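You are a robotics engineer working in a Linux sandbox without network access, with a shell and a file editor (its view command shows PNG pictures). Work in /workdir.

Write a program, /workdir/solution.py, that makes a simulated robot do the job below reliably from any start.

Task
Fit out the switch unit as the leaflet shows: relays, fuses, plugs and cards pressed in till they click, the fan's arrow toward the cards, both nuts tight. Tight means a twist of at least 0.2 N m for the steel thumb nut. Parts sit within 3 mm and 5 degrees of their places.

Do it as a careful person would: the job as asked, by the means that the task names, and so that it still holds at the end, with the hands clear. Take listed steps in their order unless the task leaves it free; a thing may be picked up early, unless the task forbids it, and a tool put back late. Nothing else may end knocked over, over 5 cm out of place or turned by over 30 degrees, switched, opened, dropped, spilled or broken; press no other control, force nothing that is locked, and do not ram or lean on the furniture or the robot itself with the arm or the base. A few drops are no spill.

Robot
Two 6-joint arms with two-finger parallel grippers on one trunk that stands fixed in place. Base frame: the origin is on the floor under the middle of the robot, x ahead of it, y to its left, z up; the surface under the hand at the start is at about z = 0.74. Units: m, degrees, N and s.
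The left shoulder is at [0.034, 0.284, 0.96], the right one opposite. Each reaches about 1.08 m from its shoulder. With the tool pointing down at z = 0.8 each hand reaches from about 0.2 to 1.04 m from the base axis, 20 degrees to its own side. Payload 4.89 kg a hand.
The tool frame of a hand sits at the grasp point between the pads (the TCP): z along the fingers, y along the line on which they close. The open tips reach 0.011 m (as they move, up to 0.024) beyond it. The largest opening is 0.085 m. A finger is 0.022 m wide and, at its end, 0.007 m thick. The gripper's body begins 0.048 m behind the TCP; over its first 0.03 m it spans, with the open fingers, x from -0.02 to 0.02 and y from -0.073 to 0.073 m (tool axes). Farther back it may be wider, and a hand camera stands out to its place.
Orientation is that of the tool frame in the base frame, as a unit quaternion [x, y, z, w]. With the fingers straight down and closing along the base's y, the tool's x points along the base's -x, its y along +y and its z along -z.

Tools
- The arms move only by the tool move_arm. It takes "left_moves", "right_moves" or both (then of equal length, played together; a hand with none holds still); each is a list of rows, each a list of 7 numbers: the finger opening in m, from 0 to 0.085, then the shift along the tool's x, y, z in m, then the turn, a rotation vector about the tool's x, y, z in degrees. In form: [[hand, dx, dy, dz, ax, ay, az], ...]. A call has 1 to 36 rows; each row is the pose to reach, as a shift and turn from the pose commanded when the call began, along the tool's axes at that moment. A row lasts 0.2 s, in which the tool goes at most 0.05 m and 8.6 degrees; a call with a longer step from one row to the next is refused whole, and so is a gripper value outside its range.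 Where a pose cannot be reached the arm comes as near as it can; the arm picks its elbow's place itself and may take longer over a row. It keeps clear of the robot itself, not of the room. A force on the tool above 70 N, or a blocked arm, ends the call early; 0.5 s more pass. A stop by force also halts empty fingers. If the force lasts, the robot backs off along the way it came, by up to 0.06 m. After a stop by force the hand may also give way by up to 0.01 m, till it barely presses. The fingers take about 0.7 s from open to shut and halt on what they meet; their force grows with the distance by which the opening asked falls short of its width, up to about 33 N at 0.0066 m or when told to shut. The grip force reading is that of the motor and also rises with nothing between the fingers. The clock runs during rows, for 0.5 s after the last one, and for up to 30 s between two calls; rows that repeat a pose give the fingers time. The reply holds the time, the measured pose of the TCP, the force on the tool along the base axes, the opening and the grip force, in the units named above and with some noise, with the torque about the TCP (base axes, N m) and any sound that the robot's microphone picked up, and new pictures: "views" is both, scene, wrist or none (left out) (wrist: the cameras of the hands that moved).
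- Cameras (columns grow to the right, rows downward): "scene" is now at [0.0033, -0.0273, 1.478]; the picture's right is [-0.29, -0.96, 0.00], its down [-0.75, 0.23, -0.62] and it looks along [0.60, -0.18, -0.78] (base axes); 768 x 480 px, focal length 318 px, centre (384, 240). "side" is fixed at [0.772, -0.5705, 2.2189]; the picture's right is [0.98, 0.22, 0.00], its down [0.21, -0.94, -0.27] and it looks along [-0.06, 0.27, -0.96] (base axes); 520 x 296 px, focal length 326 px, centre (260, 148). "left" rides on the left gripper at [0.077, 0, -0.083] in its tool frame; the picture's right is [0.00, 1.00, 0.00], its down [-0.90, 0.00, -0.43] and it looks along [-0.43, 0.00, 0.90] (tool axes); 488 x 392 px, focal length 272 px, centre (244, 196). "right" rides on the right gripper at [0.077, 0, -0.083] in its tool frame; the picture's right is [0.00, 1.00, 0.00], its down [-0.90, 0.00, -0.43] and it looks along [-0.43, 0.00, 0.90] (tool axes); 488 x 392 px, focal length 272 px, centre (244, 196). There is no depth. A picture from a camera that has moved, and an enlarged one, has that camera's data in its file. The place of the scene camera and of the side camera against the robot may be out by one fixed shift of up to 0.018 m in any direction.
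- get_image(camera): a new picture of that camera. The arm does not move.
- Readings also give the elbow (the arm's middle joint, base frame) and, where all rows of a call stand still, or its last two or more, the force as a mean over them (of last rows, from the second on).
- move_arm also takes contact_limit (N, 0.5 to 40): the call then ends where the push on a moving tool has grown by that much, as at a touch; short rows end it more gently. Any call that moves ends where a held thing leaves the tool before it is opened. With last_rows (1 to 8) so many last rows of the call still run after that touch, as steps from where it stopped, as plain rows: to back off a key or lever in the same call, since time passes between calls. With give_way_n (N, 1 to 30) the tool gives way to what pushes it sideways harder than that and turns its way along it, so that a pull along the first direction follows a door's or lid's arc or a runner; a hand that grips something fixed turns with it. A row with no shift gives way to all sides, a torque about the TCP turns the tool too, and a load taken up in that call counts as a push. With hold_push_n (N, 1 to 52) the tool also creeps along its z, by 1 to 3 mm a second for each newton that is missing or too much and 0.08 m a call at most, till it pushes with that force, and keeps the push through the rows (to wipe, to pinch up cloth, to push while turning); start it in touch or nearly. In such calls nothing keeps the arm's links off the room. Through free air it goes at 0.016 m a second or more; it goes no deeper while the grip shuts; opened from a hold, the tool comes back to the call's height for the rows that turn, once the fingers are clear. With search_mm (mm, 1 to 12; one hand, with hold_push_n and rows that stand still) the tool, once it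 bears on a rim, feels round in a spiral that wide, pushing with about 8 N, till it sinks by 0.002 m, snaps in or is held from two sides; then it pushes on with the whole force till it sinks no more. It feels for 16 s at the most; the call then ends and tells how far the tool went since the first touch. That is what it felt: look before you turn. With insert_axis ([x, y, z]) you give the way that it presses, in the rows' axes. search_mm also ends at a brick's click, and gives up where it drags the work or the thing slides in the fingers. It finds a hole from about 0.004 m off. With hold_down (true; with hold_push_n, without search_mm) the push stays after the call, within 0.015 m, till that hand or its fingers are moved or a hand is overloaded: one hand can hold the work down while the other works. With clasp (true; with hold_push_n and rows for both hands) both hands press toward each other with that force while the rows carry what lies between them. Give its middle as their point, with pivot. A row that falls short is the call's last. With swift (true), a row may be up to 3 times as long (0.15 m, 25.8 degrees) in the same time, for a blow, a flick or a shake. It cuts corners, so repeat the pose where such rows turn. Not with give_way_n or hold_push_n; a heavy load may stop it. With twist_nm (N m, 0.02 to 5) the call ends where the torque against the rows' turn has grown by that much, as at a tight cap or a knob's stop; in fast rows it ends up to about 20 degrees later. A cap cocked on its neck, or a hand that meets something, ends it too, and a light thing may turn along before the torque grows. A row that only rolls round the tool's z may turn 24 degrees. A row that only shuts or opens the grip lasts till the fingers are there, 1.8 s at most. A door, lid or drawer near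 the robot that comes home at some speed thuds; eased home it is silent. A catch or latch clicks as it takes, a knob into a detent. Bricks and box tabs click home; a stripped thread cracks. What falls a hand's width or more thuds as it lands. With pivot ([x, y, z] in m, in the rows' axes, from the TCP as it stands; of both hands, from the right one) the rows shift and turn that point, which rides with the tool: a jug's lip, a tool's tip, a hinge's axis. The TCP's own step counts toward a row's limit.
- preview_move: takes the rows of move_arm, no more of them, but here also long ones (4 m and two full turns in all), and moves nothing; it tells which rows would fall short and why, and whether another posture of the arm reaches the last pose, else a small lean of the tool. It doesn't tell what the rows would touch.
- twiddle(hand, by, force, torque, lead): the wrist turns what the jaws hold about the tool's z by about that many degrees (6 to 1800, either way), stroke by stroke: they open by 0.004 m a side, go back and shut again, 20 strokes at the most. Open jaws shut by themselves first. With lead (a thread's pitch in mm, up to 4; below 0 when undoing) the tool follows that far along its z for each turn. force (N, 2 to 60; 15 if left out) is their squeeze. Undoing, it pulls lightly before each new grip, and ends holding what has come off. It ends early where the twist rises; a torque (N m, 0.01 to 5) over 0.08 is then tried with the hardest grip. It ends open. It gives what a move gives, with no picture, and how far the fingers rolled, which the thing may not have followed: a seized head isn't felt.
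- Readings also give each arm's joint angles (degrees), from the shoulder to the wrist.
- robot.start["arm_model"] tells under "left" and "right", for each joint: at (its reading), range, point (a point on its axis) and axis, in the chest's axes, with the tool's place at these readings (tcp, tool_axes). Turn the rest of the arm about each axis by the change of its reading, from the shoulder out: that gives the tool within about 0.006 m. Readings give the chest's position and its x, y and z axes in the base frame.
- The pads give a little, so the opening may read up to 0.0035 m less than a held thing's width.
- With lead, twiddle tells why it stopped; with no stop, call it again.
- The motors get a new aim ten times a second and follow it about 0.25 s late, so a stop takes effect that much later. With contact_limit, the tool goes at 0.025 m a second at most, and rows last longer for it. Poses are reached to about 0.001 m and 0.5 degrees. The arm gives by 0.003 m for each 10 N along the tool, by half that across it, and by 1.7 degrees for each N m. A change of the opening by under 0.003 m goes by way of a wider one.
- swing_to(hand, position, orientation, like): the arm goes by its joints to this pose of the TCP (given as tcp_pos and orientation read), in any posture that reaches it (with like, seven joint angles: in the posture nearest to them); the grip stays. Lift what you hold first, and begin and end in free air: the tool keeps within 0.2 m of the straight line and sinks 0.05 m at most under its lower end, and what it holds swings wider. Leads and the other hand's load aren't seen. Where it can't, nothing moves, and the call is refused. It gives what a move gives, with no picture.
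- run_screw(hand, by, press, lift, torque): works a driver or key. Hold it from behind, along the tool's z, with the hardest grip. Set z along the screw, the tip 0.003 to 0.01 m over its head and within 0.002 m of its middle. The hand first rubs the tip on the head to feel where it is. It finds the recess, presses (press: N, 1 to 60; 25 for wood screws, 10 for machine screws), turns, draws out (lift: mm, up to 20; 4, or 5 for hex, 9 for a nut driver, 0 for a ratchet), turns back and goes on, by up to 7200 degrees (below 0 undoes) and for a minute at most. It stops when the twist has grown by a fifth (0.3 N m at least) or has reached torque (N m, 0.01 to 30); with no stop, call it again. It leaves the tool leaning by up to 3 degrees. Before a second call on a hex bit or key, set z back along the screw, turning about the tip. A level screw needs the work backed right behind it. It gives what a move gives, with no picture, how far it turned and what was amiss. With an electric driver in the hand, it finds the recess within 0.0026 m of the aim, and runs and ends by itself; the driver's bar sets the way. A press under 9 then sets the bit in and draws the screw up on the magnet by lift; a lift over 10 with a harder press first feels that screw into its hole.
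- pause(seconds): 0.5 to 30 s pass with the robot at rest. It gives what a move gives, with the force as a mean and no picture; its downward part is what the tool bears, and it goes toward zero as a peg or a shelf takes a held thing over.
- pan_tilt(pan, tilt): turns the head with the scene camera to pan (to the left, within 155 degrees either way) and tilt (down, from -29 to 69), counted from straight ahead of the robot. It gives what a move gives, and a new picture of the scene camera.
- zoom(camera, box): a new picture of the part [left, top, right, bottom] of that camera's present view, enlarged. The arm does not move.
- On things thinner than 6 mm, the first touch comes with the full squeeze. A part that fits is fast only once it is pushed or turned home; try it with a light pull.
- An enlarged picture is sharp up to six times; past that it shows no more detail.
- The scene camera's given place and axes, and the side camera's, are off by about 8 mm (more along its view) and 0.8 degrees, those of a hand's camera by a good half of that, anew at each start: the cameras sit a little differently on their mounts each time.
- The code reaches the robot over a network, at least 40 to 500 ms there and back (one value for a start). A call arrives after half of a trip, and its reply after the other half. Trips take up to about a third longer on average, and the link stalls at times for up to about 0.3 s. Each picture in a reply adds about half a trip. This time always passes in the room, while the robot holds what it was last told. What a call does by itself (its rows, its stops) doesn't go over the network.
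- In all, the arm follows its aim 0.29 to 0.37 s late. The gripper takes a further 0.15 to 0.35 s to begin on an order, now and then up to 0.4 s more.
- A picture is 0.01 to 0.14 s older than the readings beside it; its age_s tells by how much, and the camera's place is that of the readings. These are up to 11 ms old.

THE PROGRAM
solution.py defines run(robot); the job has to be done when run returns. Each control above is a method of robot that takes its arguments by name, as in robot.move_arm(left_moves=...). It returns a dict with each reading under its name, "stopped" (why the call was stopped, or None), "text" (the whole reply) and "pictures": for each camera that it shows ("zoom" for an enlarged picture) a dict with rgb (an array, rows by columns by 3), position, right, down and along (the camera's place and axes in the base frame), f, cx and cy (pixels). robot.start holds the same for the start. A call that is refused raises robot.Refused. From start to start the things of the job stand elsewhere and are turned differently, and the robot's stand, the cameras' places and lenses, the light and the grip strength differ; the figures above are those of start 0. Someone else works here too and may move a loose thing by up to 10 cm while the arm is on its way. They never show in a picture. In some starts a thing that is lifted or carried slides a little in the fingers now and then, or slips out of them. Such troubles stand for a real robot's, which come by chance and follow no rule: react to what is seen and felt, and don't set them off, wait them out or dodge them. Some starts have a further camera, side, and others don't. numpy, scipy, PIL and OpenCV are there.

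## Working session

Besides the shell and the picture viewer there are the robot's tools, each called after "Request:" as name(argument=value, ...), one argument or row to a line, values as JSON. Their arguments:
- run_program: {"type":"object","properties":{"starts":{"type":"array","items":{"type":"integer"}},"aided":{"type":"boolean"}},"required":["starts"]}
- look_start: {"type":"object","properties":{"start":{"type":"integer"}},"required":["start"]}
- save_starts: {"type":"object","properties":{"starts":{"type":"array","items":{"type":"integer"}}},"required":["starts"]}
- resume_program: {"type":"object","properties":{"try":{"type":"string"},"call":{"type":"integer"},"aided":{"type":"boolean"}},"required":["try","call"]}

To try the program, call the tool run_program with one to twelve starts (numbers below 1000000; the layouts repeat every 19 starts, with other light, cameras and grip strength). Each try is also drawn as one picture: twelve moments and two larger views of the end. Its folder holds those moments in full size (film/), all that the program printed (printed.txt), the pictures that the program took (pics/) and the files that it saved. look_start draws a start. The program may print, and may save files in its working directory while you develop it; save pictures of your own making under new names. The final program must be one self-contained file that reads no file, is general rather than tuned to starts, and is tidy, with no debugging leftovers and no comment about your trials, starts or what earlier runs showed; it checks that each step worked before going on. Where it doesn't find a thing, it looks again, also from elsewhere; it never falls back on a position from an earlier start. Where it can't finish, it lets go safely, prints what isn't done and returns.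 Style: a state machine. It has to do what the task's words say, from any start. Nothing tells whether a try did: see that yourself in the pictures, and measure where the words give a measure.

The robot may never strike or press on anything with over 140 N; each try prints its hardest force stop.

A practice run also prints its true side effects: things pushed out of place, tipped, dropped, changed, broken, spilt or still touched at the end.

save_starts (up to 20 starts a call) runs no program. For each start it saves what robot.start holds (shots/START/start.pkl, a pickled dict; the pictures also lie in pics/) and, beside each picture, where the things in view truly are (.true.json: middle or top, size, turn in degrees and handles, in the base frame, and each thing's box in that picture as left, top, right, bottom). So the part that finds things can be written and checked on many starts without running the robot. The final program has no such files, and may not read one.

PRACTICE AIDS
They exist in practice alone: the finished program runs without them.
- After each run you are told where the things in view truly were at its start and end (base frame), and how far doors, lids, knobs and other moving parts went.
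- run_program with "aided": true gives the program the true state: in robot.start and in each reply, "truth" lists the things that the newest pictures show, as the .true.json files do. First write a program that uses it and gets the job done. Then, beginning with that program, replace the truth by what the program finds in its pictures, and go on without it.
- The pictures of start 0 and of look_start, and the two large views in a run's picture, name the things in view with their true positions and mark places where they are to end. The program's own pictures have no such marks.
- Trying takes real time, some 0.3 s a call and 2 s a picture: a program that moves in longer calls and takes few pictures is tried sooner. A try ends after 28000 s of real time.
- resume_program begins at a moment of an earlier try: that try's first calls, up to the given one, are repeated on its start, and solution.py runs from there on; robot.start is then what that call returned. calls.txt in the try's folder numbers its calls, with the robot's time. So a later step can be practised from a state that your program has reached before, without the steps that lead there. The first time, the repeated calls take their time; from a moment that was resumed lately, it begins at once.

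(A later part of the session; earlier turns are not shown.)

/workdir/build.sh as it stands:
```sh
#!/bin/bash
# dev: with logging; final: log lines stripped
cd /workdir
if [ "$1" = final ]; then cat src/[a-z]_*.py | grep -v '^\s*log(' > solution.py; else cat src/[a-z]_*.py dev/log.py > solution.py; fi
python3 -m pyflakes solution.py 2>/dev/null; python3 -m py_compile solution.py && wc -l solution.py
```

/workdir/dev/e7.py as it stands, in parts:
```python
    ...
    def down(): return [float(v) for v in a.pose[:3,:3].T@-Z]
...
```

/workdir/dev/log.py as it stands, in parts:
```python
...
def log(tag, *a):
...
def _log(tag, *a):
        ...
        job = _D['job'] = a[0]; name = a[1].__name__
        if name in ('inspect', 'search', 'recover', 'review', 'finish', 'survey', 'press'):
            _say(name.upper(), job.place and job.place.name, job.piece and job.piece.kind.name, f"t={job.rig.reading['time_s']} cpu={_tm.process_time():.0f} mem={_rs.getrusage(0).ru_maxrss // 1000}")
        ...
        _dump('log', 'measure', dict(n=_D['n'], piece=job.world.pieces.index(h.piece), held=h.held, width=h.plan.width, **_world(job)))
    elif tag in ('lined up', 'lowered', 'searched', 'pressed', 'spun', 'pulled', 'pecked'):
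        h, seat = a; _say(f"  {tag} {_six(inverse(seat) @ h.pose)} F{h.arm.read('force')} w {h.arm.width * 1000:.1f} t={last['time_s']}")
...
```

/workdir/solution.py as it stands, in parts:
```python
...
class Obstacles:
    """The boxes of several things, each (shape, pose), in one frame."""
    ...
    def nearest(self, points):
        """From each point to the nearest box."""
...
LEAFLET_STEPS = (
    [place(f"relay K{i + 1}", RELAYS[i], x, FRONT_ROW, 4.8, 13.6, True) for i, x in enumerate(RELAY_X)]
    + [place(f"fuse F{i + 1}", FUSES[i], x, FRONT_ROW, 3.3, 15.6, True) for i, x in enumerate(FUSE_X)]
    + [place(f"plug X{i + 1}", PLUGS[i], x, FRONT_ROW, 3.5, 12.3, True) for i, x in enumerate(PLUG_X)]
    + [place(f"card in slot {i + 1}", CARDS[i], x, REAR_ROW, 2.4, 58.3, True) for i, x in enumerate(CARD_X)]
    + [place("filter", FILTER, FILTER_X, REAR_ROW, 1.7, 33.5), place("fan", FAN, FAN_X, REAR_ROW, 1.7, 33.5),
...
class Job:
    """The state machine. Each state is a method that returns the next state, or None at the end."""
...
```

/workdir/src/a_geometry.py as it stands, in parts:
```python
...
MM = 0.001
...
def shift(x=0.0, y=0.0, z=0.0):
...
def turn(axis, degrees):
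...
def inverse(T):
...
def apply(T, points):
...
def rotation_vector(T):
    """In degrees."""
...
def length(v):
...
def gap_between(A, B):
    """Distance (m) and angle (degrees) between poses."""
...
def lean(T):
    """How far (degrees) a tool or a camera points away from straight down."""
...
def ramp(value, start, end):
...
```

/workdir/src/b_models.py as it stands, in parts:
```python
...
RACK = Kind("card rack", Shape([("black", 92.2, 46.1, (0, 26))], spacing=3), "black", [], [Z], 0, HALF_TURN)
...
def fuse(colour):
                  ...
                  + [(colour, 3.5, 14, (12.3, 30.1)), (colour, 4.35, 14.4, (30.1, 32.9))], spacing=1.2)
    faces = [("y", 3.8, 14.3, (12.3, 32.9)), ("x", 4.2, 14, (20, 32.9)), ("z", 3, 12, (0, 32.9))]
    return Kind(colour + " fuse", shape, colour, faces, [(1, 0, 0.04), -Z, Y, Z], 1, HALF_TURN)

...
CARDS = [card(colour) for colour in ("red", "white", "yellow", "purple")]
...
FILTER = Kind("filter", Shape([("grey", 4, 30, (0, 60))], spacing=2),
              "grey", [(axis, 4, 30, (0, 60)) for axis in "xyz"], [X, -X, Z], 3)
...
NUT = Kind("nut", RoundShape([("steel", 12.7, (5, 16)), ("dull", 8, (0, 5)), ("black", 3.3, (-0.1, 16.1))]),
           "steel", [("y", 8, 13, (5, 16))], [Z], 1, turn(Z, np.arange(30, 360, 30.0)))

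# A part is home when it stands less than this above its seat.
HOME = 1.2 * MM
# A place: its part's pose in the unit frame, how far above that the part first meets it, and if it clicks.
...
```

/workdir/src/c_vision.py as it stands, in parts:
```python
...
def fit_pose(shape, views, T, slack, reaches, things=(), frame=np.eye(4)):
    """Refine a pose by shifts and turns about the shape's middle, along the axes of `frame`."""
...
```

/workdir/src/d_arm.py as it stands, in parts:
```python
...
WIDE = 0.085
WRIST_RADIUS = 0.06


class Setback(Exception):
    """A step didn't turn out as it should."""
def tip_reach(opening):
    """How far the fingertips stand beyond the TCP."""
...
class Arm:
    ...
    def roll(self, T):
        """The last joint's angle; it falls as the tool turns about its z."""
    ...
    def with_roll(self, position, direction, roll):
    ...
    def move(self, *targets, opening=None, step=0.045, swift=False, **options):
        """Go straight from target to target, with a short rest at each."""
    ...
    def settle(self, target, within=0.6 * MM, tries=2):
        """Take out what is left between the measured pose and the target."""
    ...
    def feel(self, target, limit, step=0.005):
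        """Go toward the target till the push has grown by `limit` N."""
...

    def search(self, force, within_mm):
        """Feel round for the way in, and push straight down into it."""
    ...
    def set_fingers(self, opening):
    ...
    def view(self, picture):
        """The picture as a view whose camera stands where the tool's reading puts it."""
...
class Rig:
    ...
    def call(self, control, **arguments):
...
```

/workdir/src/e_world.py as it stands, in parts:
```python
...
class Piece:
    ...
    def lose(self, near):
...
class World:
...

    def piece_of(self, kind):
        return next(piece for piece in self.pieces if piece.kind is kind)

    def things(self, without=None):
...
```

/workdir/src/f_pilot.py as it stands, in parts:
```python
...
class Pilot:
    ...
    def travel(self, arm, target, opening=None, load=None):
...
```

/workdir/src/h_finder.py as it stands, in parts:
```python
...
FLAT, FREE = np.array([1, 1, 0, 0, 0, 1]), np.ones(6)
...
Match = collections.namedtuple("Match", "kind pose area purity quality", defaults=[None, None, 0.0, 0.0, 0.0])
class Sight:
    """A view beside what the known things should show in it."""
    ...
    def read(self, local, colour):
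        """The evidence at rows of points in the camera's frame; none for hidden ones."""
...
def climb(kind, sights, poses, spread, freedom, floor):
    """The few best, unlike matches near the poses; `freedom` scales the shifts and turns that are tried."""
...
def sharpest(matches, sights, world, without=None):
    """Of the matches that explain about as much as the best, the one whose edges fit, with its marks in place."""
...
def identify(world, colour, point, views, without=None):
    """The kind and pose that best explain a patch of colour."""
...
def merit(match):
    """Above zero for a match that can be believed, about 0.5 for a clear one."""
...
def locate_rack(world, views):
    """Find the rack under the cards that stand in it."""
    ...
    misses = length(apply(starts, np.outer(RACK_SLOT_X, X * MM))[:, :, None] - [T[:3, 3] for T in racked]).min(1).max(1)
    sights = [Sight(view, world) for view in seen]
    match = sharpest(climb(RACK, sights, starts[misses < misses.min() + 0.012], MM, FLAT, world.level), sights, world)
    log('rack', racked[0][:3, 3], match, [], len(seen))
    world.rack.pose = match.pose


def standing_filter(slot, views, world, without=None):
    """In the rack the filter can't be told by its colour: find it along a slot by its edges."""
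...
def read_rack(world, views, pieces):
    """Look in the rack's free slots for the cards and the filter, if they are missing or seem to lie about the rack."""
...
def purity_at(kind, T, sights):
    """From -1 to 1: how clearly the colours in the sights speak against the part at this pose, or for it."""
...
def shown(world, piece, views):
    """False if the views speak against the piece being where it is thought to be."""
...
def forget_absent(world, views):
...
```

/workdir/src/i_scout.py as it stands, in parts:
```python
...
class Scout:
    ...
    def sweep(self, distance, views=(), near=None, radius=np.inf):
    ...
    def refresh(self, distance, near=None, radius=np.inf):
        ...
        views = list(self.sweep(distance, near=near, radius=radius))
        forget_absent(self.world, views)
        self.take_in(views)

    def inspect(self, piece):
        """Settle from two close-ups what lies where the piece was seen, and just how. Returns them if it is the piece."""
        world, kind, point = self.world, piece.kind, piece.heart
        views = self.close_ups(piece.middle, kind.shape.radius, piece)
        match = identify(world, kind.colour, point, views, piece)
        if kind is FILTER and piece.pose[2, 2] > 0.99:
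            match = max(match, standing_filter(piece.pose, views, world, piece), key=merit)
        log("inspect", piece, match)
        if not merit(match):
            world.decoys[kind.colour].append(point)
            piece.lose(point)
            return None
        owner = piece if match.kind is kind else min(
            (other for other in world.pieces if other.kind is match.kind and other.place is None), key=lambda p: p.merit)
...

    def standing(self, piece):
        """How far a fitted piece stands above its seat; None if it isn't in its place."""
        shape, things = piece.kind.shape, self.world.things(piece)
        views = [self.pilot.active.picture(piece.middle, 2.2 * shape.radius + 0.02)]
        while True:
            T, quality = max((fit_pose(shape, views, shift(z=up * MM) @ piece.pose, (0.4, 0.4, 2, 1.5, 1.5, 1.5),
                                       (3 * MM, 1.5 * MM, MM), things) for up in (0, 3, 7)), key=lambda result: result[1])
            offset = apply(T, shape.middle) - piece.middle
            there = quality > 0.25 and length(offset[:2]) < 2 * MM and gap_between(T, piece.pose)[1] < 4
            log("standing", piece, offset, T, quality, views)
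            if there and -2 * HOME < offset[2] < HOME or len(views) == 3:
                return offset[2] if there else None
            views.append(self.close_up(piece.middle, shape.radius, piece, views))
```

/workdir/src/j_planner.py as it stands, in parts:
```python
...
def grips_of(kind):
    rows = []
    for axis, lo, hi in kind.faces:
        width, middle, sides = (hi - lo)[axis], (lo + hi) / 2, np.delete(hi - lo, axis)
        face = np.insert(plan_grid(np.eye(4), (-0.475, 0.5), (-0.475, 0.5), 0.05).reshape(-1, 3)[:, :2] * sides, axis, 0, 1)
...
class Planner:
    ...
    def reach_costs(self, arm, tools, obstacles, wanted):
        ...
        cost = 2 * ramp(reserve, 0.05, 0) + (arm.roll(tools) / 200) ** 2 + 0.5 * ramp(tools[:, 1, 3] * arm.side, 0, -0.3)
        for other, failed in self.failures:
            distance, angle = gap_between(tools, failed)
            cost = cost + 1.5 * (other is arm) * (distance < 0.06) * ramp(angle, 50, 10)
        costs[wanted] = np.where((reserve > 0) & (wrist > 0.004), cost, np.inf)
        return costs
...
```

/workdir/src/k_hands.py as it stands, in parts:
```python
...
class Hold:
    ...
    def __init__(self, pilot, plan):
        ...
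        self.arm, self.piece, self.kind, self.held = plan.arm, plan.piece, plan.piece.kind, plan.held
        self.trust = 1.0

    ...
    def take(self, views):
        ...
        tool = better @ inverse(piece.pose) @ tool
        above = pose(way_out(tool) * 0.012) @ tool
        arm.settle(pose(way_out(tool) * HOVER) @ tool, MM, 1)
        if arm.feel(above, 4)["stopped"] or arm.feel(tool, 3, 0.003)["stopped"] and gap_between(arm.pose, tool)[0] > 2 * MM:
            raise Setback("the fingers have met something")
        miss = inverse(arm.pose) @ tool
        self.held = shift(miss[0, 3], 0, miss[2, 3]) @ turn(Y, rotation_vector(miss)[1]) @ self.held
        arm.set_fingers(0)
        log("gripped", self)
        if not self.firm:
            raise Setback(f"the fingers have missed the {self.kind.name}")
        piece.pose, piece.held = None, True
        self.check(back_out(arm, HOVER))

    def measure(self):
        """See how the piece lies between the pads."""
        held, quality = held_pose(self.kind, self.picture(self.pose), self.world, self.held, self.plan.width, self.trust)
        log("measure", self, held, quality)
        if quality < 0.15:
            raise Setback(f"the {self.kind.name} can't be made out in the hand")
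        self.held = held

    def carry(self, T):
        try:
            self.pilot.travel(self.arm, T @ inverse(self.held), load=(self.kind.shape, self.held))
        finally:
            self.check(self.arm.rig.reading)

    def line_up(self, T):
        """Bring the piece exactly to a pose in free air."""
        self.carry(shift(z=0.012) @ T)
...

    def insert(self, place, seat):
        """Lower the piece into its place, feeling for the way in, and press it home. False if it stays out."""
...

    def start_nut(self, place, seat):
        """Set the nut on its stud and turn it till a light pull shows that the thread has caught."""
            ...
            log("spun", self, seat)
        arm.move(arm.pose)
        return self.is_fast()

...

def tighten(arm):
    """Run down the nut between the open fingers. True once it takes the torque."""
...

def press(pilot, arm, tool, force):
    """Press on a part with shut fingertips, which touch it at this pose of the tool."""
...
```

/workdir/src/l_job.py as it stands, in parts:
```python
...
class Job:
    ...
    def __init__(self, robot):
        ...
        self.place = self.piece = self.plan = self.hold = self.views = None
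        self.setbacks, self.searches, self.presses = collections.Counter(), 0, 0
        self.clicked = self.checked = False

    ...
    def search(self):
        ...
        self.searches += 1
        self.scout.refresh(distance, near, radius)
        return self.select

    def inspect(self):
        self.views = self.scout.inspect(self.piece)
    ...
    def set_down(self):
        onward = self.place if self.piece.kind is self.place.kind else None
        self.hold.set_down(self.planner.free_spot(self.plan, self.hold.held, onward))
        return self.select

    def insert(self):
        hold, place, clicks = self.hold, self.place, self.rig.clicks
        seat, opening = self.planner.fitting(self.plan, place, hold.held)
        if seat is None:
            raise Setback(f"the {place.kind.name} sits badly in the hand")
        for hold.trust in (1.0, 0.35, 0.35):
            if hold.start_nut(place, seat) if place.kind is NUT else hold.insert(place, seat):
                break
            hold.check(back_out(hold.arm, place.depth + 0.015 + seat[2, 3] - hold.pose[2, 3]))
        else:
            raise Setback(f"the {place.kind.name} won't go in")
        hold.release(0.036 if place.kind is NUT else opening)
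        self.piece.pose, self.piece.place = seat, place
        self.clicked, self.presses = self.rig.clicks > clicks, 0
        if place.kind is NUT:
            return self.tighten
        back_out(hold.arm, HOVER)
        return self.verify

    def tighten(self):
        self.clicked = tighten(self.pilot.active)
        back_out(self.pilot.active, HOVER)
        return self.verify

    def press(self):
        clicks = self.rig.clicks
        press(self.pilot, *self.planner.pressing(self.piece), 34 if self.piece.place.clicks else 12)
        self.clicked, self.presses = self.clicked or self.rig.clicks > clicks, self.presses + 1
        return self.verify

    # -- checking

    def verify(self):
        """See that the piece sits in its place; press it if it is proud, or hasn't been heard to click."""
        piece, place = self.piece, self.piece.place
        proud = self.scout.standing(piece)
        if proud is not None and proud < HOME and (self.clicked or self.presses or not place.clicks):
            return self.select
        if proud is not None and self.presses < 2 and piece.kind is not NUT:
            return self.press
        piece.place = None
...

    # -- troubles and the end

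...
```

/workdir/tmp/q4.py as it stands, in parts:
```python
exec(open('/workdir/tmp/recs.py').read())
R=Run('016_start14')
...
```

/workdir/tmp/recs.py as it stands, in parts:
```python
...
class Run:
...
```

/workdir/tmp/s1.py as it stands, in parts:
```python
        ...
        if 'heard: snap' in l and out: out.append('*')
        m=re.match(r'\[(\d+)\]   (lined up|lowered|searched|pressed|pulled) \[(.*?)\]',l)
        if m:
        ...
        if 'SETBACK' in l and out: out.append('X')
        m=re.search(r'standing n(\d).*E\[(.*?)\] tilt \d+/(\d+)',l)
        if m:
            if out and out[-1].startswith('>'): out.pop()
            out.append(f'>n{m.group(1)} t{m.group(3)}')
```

View /workdir/tmp/a.png

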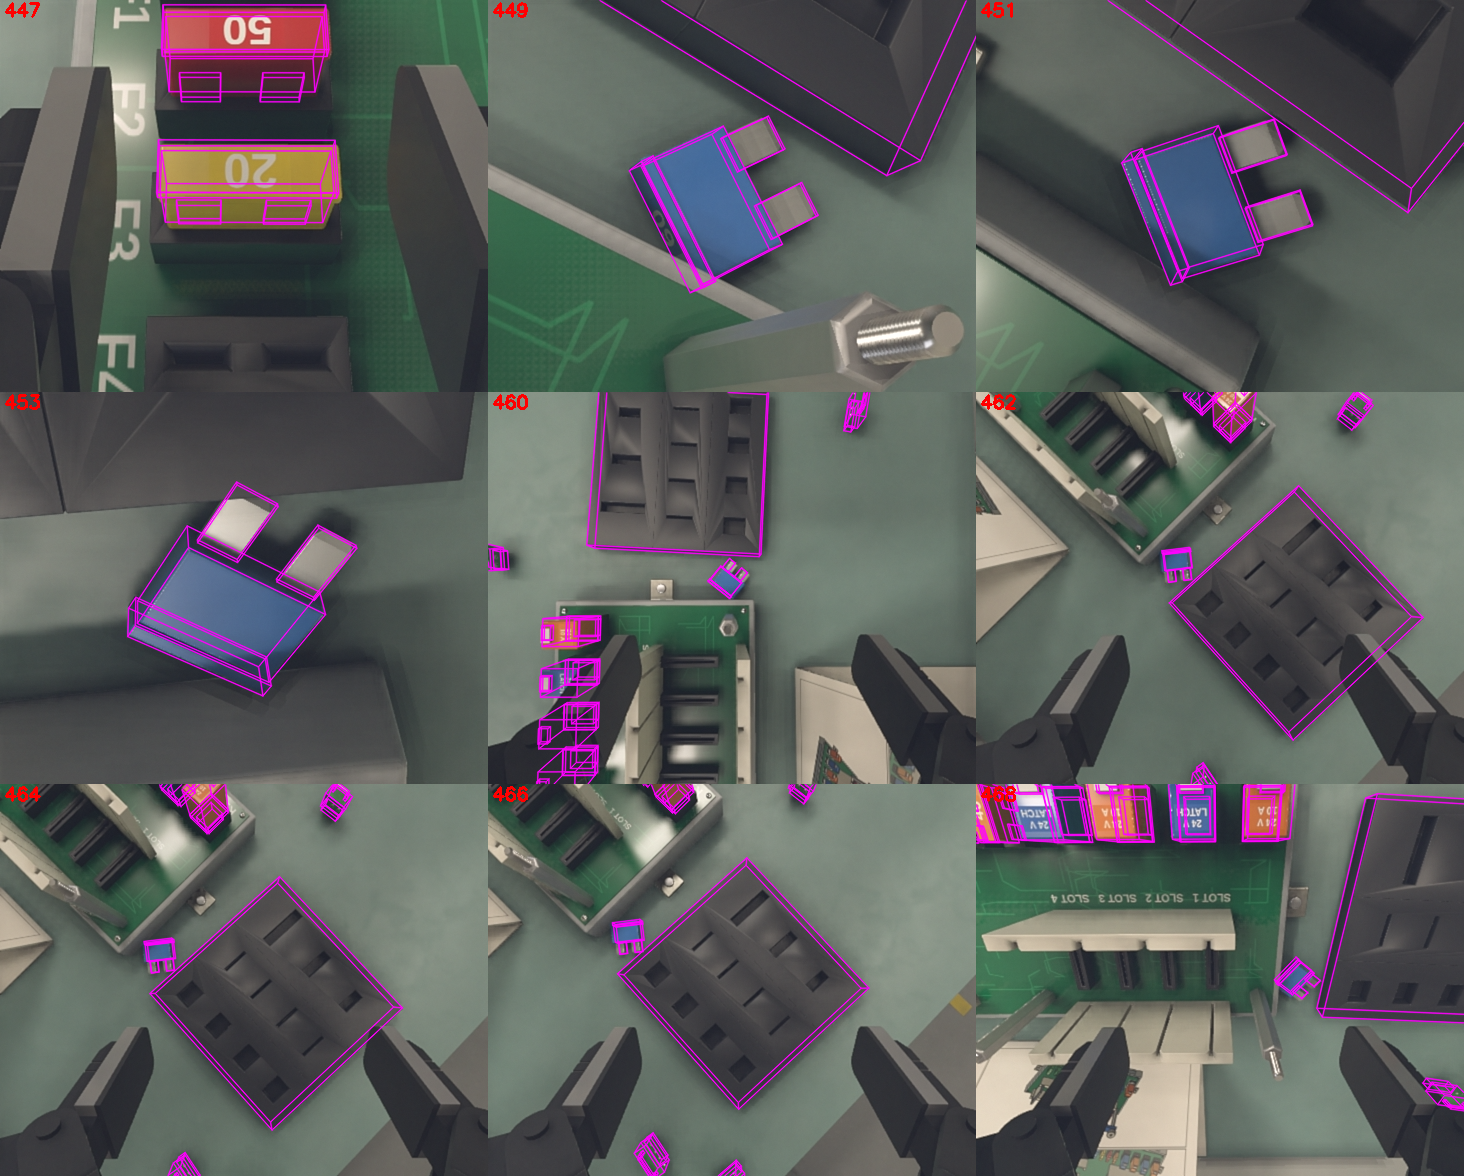

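```bash
cd /workdir && cp -r src tmp/src_016 && python3 - <<'E'
import re
def sub(f,a,b):
    s=open('src/'+f).read(); assert s.count(a)==1,(f,a,s.count(a)); open('src/'+f,'w').write(s.replace(a,b))

# ---- arm
sub('d_arm.py','''    def search(self, force, within_mm):''','''    def relax(self):
        """Give way to the force on the tool."""
        T = self.pose
        return self.move(T @ pose(self.read("force") @ T[:3, :3] * GIVE))

    def search(self, force, within_mm):''')
sub('d_arm.py','WRIST_RADIUS = 0.06\n','WRIST_RADIUS = 0.06\nGIVE = np.array([0.15, 0.15, 0.3]) * MM\n')

# ---- models
sub('b_models.py','''("z", 3, 12, (0, 32.9))]''','''("z", 3, 12, (0, 32.9)),
             ("z", 3.5, 14, (12.3, 32.9))]''')
sub('b_models.py','''# A part is home when it stands less than this above its seat.
HOME = 1.2 * MM''','''# A part is home when it stands less than this above its seat, and straight when tipped by less than this (degrees).
HOME, STRAIGHT = 1.2 * MM, 2.8''')

# ---- hands
sub('k_hands.py','''        above = pose(way_out(tool) * 0.012) @ tool
        arm.settle(pose(way_out(tool) * HOVER) @ tool, MM, 1)
        if arm.feel(above, 4)["stopped"] or arm.feel(tool, 3, 0.003)["stopped"] and gap_between(arm.pose, tool)[0] > 2 * MM:
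            raise Setback("the fingers have met something")
        miss = inverse(arm.pose) @ tool
        self.held = shift(miss[0, 3], 0, miss[2, 3]) @ turn(Y, rotation_vector(miss)[1]) @ self.held
        arm.set_fingers(0)
        log("gripped", self)
        if not self.firm:
            raise Setback(f"the fingers have missed the {self.kind.name}")
        piece.pose, piece.held = None, True
        self.check(back_out(arm, HOVER))
''','''        arm.settle(pose(way_out(tool) * HOVER) @ tool, MM, 1)
        self.reach_down(tool)
        self.close()
        piece.pose, piece.held = None, True
        self.check(back_out(arm, HOVER))

    def reach_down(self, tool):
        """Bring the open fingers round the piece. Upright ones go right down to a thin piece's foot, not to ride over it."""
        arm, low = self.arm, headroom(tool, self.plan.width) - self.world.level
        target = shift(z=-low * (low < 4 * MM and lean(tool) < 25 and self.plan.rest is not None)) @ tool
        if (arm.feel(pose(way_out(tool) * 0.012) @ tool, 4)["stopped"]
                or arm.feel(target, 3, 0.003)["stopped"] and arm.pose[2, 3] > tool[2, 3] + 2 * MM):
            raise Setback("the fingers have met something")
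        miss = inverse(arm.pose) @ tool
        self.held = shift(miss[0, 3], 0, miss[2, 3]) @ turn(Y, rotation_vector(miss)[1]) @ self.held

    def close(self):
        """Shut the fingers, and tell from their opening which faces they hold."""
        self.arm.set_fingers(0)
        axis = np.abs(self.held[1, :3]).argmax()
        lo, hi = min((box for normal, *box in self.kind.faces if normal == axis),
                     key=lambda box: abs(box[1][axis] - box[0][axis] - self.arm.width))
        self.held = shift(y=-apply(self.held, (lo + hi) / 2)[1]) @ self.held
        self.plan = self.plan._replace(width=hi[axis] - lo[axis])
        log("gripped", self)
        if not self.firm:
            raise Setback(f"the fingers have missed the {self.kind.name}")
''')
s=open('src/k_hands.py').read()
a=s.index('    def insert(self, place, seat):'); b=s.index('    def start_nut(')
s=s[:a]+'''    def enter(self, place, seat):
        """Lower the piece into the mouth of its place, with a push or a search if it bears on the rim."""
        inside = 0.7 * place.depth if place.clicks else HOME
        left = self.lower(shift(z=-2 * MM) @ seat, 6, 0.003) - 2 * MM
        log("lowered", self, seat)
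        if left > inside and place.clicks:
            left = self.lower(shift(z=-2 * MM) @ seat, 13, 1.2 * MM) - 2 * MM
            log("pushed", self, seat)
        for _ in range(0 if self.kind in CARDS else 2):
            if left > inside:
                self.check(self.arm.search(10, 3))
                log("searched", self, seat)
                left = self.lower(shift(z=-2 * MM) @ seat, 6, 0.003) - 2 * MM
        return left < max(inside, 4 * MM)

    def insert(self, place, seat):
        """Set the piece in its place and press it down. False if it stays out."""
        clicks = self.arm.rig.clicks
        self.line_up(shift(z=place.depth + 5 * MM) @ seat)
        log("lined up", self, seat)
        if (self.kind in CARDS and not self.peck(shift(z=place.depth) @ seat)) or not self.enter(place, seat):
            return False
        self.lower(shift(z=-0.012) @ seat, 26 if place.clicks else 10, 1.2 * MM)
        log("pressed", self, seat)
        self.check(self.arm.relax())
        log("relaxed", self, seat)
        offset = self.pose[:3, 3] - seat[:3, 3]
        near = length(offset[:2]) < 3 * MM and -3 * MM < offset[2] < 6 * MM
        self.latched = self.arm.rig.clicks > clicks or (place.clicks and near and offset[2] < HOME and self.is_fast())
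        return self.latched or near

    def is_fast(self):
        """Does the piece stay down under a light pull?"""
        arm, before = self.arm, self.arm.pose
        stopped = arm.feel(shift(z=4 * MM) @ before, 4, 0.7 * MM)["stopped"]
        log("pulled", self, before @ self.held)
        return bool(stopped) and self.firm and arm.pose[2, 3] < before[2, 3] + 2 * MM

'''+s[b:]
a=s.index('def tighten(arm):'); b=s.index('def press(pilot')
s=s[:a]+'''def tighten(pilot, arm, seat):
    """Run down a nut that is on its thread, with the fingertips just over the bar. True once it takes the torque."""
    tool = arm.with_roll(seat[:3, 3] + Z * (5 * MM + tip_reach(0.026)), -Z, 0.0)
    pilot.travel(arm, shift(z=0.03) @ tool, 0.04)
    for _ in range(8):
        tool = arm.with_roll(tool[:3, 3], -Z, arm.roll(arm.pose))
        if arm.feel(tool, 4)["stopped"]:
            return False
        arm.settle(tool)
        reply = arm.rig.call("twiddle", hand=arm.name, by=900, force=15, torque=NUT_TORQUE, lead=NUT_PITCH)
        arm.opening = arm.width
        log("twiddled", arm, reply)
        if reply["stopped"]:
            return "torque asked for" in reply["stopped"]
    return False


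'''+s[b:]
open('src/k_hands.py','w').write(s)
sub('k_hands.py','self.trust = 1.0','self.trust, self.latched = 1.0, False')
sub('k_hands.py','''        arm.move(arm.pose)
        return self.is_fast()''','''        self.check(arm.relax())
        return self.is_fast()''')

# ---- job
sub('l_job.py','''        self.setbacks, self.searches, self.presses = collections.Counter(), 0, 0
        self.clicked = self.checked = False''','''        self.setbacks, self.searches, self.rounds = collections.Counter(), 0, 0
        self.fast = self.checked = False''')
sub('l_job.py','self.planner.free_spot(self.plan, self.hold.held, onward)','self.planner.free_spot(self.hold.plan, self.hold.held, onward)')
s=open('src/l_job.py').read()
a=s.index('    def insert(self):'); b=s.index('    # -- troubles')
s=s[:a]+'''    def insert(self):
        hold, place = self.hold, self.place
        seat, opening = self.planner.fitting(hold.plan, place, hold.held)
        if seat is None:
            raise Setback(f"the {place.kind.name} sits badly in the hand")
        for hold.trust in (1.0, 0.35, 0.35):
            if hold.start_nut(place, seat) if place.kind is NUT else hold.insert(place, seat):
                break
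            hold.check(back_out(hold.arm, place.depth + 0.015 + seat[2, 3] - hold.pose[2, 3]))
        else:
            raise Setback(f"the {place.kind.name} won't go in")
        hold.release(opening)
        self.piece.pose, self.piece.place = seat, place
        self.fast, self.rounds = hold.latched or not (place.clicks or place.kind is NUT), 0
        back_out(hold.arm, 0.03 if place.kind is NUT else HOVER)
        return self.tighten if place.kind is NUT else self.verify

    def tighten(self):
        self.fast = tighten(self.pilot, self.hold.arm, self.piece.pose)
        back_out(self.hold.arm, HOVER)
        return self.verify

    def press(self):
        clicks = self.rig.clicks
        press(self.pilot, *self.planner.pressing(self.piece), 34 if self.piece.place.clicks else 12)
        self.fast = self.fast or self.rig.clicks > clicks
        return self.verify

    # -- checking

    def verify(self):
        """See that the piece sits in its place and is fast; press or tighten it if it isn't quite."""
        piece = self.piece
        proud, tipped = self.scout.standing(piece)
        leeway = 1.6 if self.rounds >= 2 else 1
        if self.fast and proud < leeway * HOME and tipped < leeway * STRAIGHT:
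            return self.select
        if np.isfinite(proud) and self.rounds < 3:
            self.rounds += 1
            return self.tighten if piece.kind is NUT else self.press
        piece.place = None
        raise Setback(f"the {piece.kind.name} doesn't sit in its place")

    def review(self):
        """Look at every fitted part once more, and closely at any that seems to have left its place."""
        self.checked = True
        views = list(self.scout.sweep(0.22, near=self.world.unit[:3, 3], radius=0.19))
        for piece in self.world.parts:
            if not shown(self.world, piece, views) and np.isinf(self.scout.standing(piece)[0]):
                print(f"{piece.place.name}: the {piece.kind.name} has left its place")
                piece.lose(piece.heart)
        return self.select

'''+s[b:]
open('src/l_job.py','w').write(s)

# ---- scout
s=open('src/i_scout.py').read()
a=s.index('    def standing(self, piece):')
s=s[:a]+'''    def standing(self, piece):
        """How far a fitted piece stands above its seat, and how far it is tipped; both infinite if it isn't in its place."""
        shape, things = piece.kind.shape, self.world.things(piece)
        views = [self.pilot.active.picture(piece.middle, 2.2 * shape.radius + 0.02)]
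        starts = [shift(z=up * MM) for up in (0, 3, 7)] + [pose(way * 4 * MM) for way in (X, -X, Y, -Y)]
        while True:
            views.append(self.close_up(piece.middle, shape.radius, piece, views))
            T, quality = max((fit_pose(shape, views, start @ piece.pose, (0.5, 0.5, 2, 2, 2, 1.5), (3 * MM, 1.5 * MM, MM), things)
                              for start in starts), key=lambda result: result[1])
            offset, tipped = apply(T, shape.middle) - piece.middle, gap_between(T, piece.pose)[1]
            there = quality > 0.25 and length(offset[:2]) < 2.5 * MM and tipped < 12
            log("standing", piece, offset, T, quality, views)
            if there and -2 * HOME < offset[2] < HOME and tipped < STRAIGHT or len(views) == 3:
                return (offset[2], tipped) if there else (np.inf, np.inf)
'''
open('src/i_scout.py','w').write(s)
sub('i_scout.py','''        forget_absent(self.world, views)
        self.take_in(views)
''','''        forget_absent(self.world, views)
        self.take_in(views)

    def check_rack(self, piece):
        """Look closely at the rack, and for the piece in its slots."""
        world, rack = self.world, self.world.rack
        piece.pose = None
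        views = self.close_ups(rack.middle, RACK.shape.radius, rack)
        match = identify(world, RACK.colour, rack.middle, views, rack)
        log("inspect", rack, match)
        if match.kind is RACK and merit(match):
            rack.pose = match.pose
        read_rack(world, views, [piece])
''')
sub('i_scout.py','''        world, kind, point = self.world, piece.kind, piece.heart
        views = self.close_ups(piece.middle, kind.shape.radius, piece)
        match = identify(world, kind.colour, point, views, piece)
        if kind is FILTER and piece.pose[2, 2] > 0.99:
            match = max(match, standing_filter(piece.pose, views, world, piece), key=merit)
''','''        world, kind, point = self.world, piece.kind, piece.heart
        racked = kind is FILTER and world.rack.loose and length(point - world.rack.middle) < RACK.shape.radius + 0.03
        if racked:
            kept = piece.pose
            self.check_rack(piece)
            racked, piece.pose = piece.loose, piece.pose if piece.loose else kept
        views = self.close_ups(piece.middle, kind.shape.radius, piece)
        match = standing_filter(piece.pose, views, world, piece) if racked else Match()
        if match.quality < 0.45:
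            match = identify(world, kind.colour, point, views, piece)
''')
sub('l_job.py','''        self.scout.refresh(distance, near, radius)
''','''        self.scout.refresh(distance, near, radius)
        if self.piece.missing and self.piece.kind in (*CARDS, FILTER) and self.world.rack.loose:
            self.scout.check_rack(self.piece)
''')

# ---- finder
sub('h_finder.py','''    sights = [Sight(view, world) for view in seen]
    match = sharpest(climb(RACK, sights, starts[misses < misses.min() + 0.012], MM, FLAT, world.level), sights, world)
    log('rack', racked[0][:3, 3], match, [], len(seen))
    world.rack.pose = match.pose
''','''    sights = [Sight(view, world) for view in seen]
    fits = [fit_pose(RACK.shape, seen, T, (1, 1, 0.01, 0.01, 0.01, 2), (4 * MM, 2 * MM), world.things())
            for T in starts[misses < misses.min() + 0.006]]
    world.rack.pose = max(fits, key=lambda result: result[1] + 0.5 * purity_at(RACK, result[0], sights))[0]
''')

# ---- planner
sub('j_planner.py','''        for other, failed in self.failures:
            distance, angle = gap_between(tools, failed)
            cost = cost + 1.5 * (other is arm) * (distance < 0.06) * ramp(angle, 50, 10)
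''','''        for other, failed in self.failures:
            distance, angle = np.minimum(gap_between(tools, failed), gap_between(tools, failed @ turn(Z, 180)))
            cost = cost + (3 if other is arm else 2) * (distance < 0.04) * ramp(angle, 45, 15)
''')
sub('j_planner.py','''    for axis, lo, hi in kind.faces:
''','''    for axis, lo, hi in kind.faces[:3]:
''')
s=open('dev/log.py').read()
s=s.replace("'lowered', 'searched',","'lowered', 'pushed', 'relaxed', 'searched',").replace("('inspect', 'search',","('inspect', 'search', 'tighten',")
open('dev/log.py','w').write(s)
s=open('tmp/s1.py').read().replace('lowered|searched','lowered|pushed|searched').replace("t[:2]+","{'pushed':'PU'}.get(t,t[:2])+")
s=s.replace(r"standing n(\d).*E\[(.*?)\] tilt \d+/(\d+)",r"standing n(\d).* a([\d.]+) .*E\[.*?\] tilt \d+/(\d+)").replace("f'>n{m.group(1)} t{m.group(3)}'","f'>n{m.group(1)} a{m.group(2)} t{m.group(3)}'")
open('tmp/s1.py','w').write(s)
E
./build.sh; cat dev/skip.py; export OMP_NUM_THREADS=1 OPENBLAS_NUM_THREADS=1; cat > tmp/q5.py <<'E'
__name__='x'
exec(open('/workdir/tmp/n1.py').read())
for run in sorted(os.listdir('/workdir/runs')):
    if run[:3] not in ('014','016'): continue
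    R=Run(run); st=[e[2] for e in R.logs if e[2].get('state')=='select'][0]
    idx=[i for i in R.pics(4,st['n']) if R.calls[i][0]=='get_image' and R.calls[i][1]['camera']!='scene' and R.calls[i+1][0]!='get_image']
    W=R.world(0,st); views=[R.view(i) for i in idx]; truth=truth_of(R.calls[:st['n']+1])
    for p in W.pieces:
        if p.kind not in (CARDS[0],CARDS[2],CARDS[3]): p.pose=None
    f=[t for t in truth if 'filter' in t['name']][0]; T=shift(*f['centre'][:2],W.level)@turn(Z,f['yaw'])@shift(-0.0735)
    locate_rack(W,views)
    print(run,None if W.rack.missing else (np.round(apply(inverse(T),W.rack.pose[:3,3])[:2]*1000)),end='; ')
E
python3 tmp/q5.py
```

```text
2372 solution.py

_run2 = run
def run(robot):
    skip = _SKIP[int(abs(robot.start['left_tcp_pos'][0]) * 1e4 + abs(robot.start['right_tcp_pos'][1]) * 1e4 + .5) % len(_SKIP)]
    undone = Job.undone
    Job.undone = lambda self: [p for p in undone(self) if p.name not in [q.name for q in LEAFLET_STEPS[:skip]]]
    Job.review = Job.finish
    _say('skip', skip)
    _run2(robot)
014_start0 [-0.  0.]; 014_start1 [-1.  0.]; 014_start10 [-1. -0.]; 014_start11 [-0.  1.]; 014_start12 [-1. -0.]; 014_start13 [-1.  0.]; 014_start2 [ 0. -0.]; 014_start3 [-1.  0.]; 014_start4 [-0.  0.]; 014_start6 [-0.  1.]; 014_start7 None; 014_start8 [-1.  1.]; 016_start14 [-1.  1.]; 016_start15 [-0.  0.]; 016_start32 [-1.  0.]; 016_start35 [-0. -0.]; 016_start36 [-1.  0.]; 016_start37 [-0. -1.]; 016_start39 [-1.  0.]; 016_start49 [-1.  0.]; 016_start5 [-1.  0.]; 016_start50 [-1. -0.]; 016_start57 [ 0. -0.]; 016_start9 [-2. -0.]; 
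```

```bash
cd /workdir && python3 - <<'E'
def sub(f,a,b):
    s=open('src/'+f).read(); assert s.count(a)==1,(f,a,s.count(a)); open('src/'+f,'w').write(s.replace(a,b))
sub('i_scout.py','''        world, kind, point = self.world, piece.kind, piece.heart
        racked = kind is FILTER and world.rack.loose and length(point - world.rack.middle) < RACK.shape.radius + 0.03
        if racked:
            kept = piece.pose
            self.check_rack(piece)
            racked, piece.pose = piece.loose, piece.pose if piece.loose else kept
        views = self.close_ups(piece.middle, kind.shape.radius, piece)
        match = standing_filter(piece.pose, views, world, piece) if racked else Match()
''','''        world, kind = self.world, piece.kind
        if kind is FILTER and world.at_rack(piece):
            self.check_rack(piece)
        point, views = piece.heart, self.close_ups(piece.middle, kind.shape.radius, piece)
        match = standing_filter(piece.pose, views, world, piece) if kind is FILTER and world.at_rack(piece) else Match()
''')
sub('i_scout.py','''        world, rack = self.world, self.world.rack
        piece.pose = None
        views = self.close_ups(rack.middle, RACK.shape.radius, rack)
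''','''        world, rack = self.world, self.world.rack
        views = self.close_ups(rack.middle, RACK.shape.radius, rack)
        believed, piece.pose = piece.pose, None
''')
sub('i_scout.py','''        read_rack(world, views, [piece])
''','''        read_rack(world, views, [piece])
        if piece.missing:
            piece.pose = believed
''')
sub('e_world.py','''    def piece_of(self, kind):
        return next(piece for piece in self.pieces if piece.kind is kind)
''','''    def at_rack(self, piece):
        """Is the piece in the rack, on it, or right beside it?"""
        foot = piece.middle * (1, 1, 0) + Z * self.level
        return self.rack.loose and Obstacles([(RACK.shape, self.rack.pose)]).nearest(foot) < 0.022
''')
s=open('tmp/recs.py').read()
if 'piece_of' not in s: open('tmp/recs.py','a').write("World.piece_of=lambda self,kind: next(piece for piece in self.pieces if piece.kind is kind)\n")
open('dev/skip3.py','w').write('''
_run2 = run
def run(robot):
    undone = Job.undone
    Job.undone = lambda self: [p for p in undone(self) if p.name in [LEAFLET_STEPS[i].name for i in _ONLY]]
    Job.review = Job.finish
    _run2(robot)
''')
E
grep -n piece_of src/*; ./build.sh && echo "_ONLY=[0,4,8,9,10,15]" >> solution.py && cat dev/skip3.py >> solution.py
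```

```text
2373 solution.py
```

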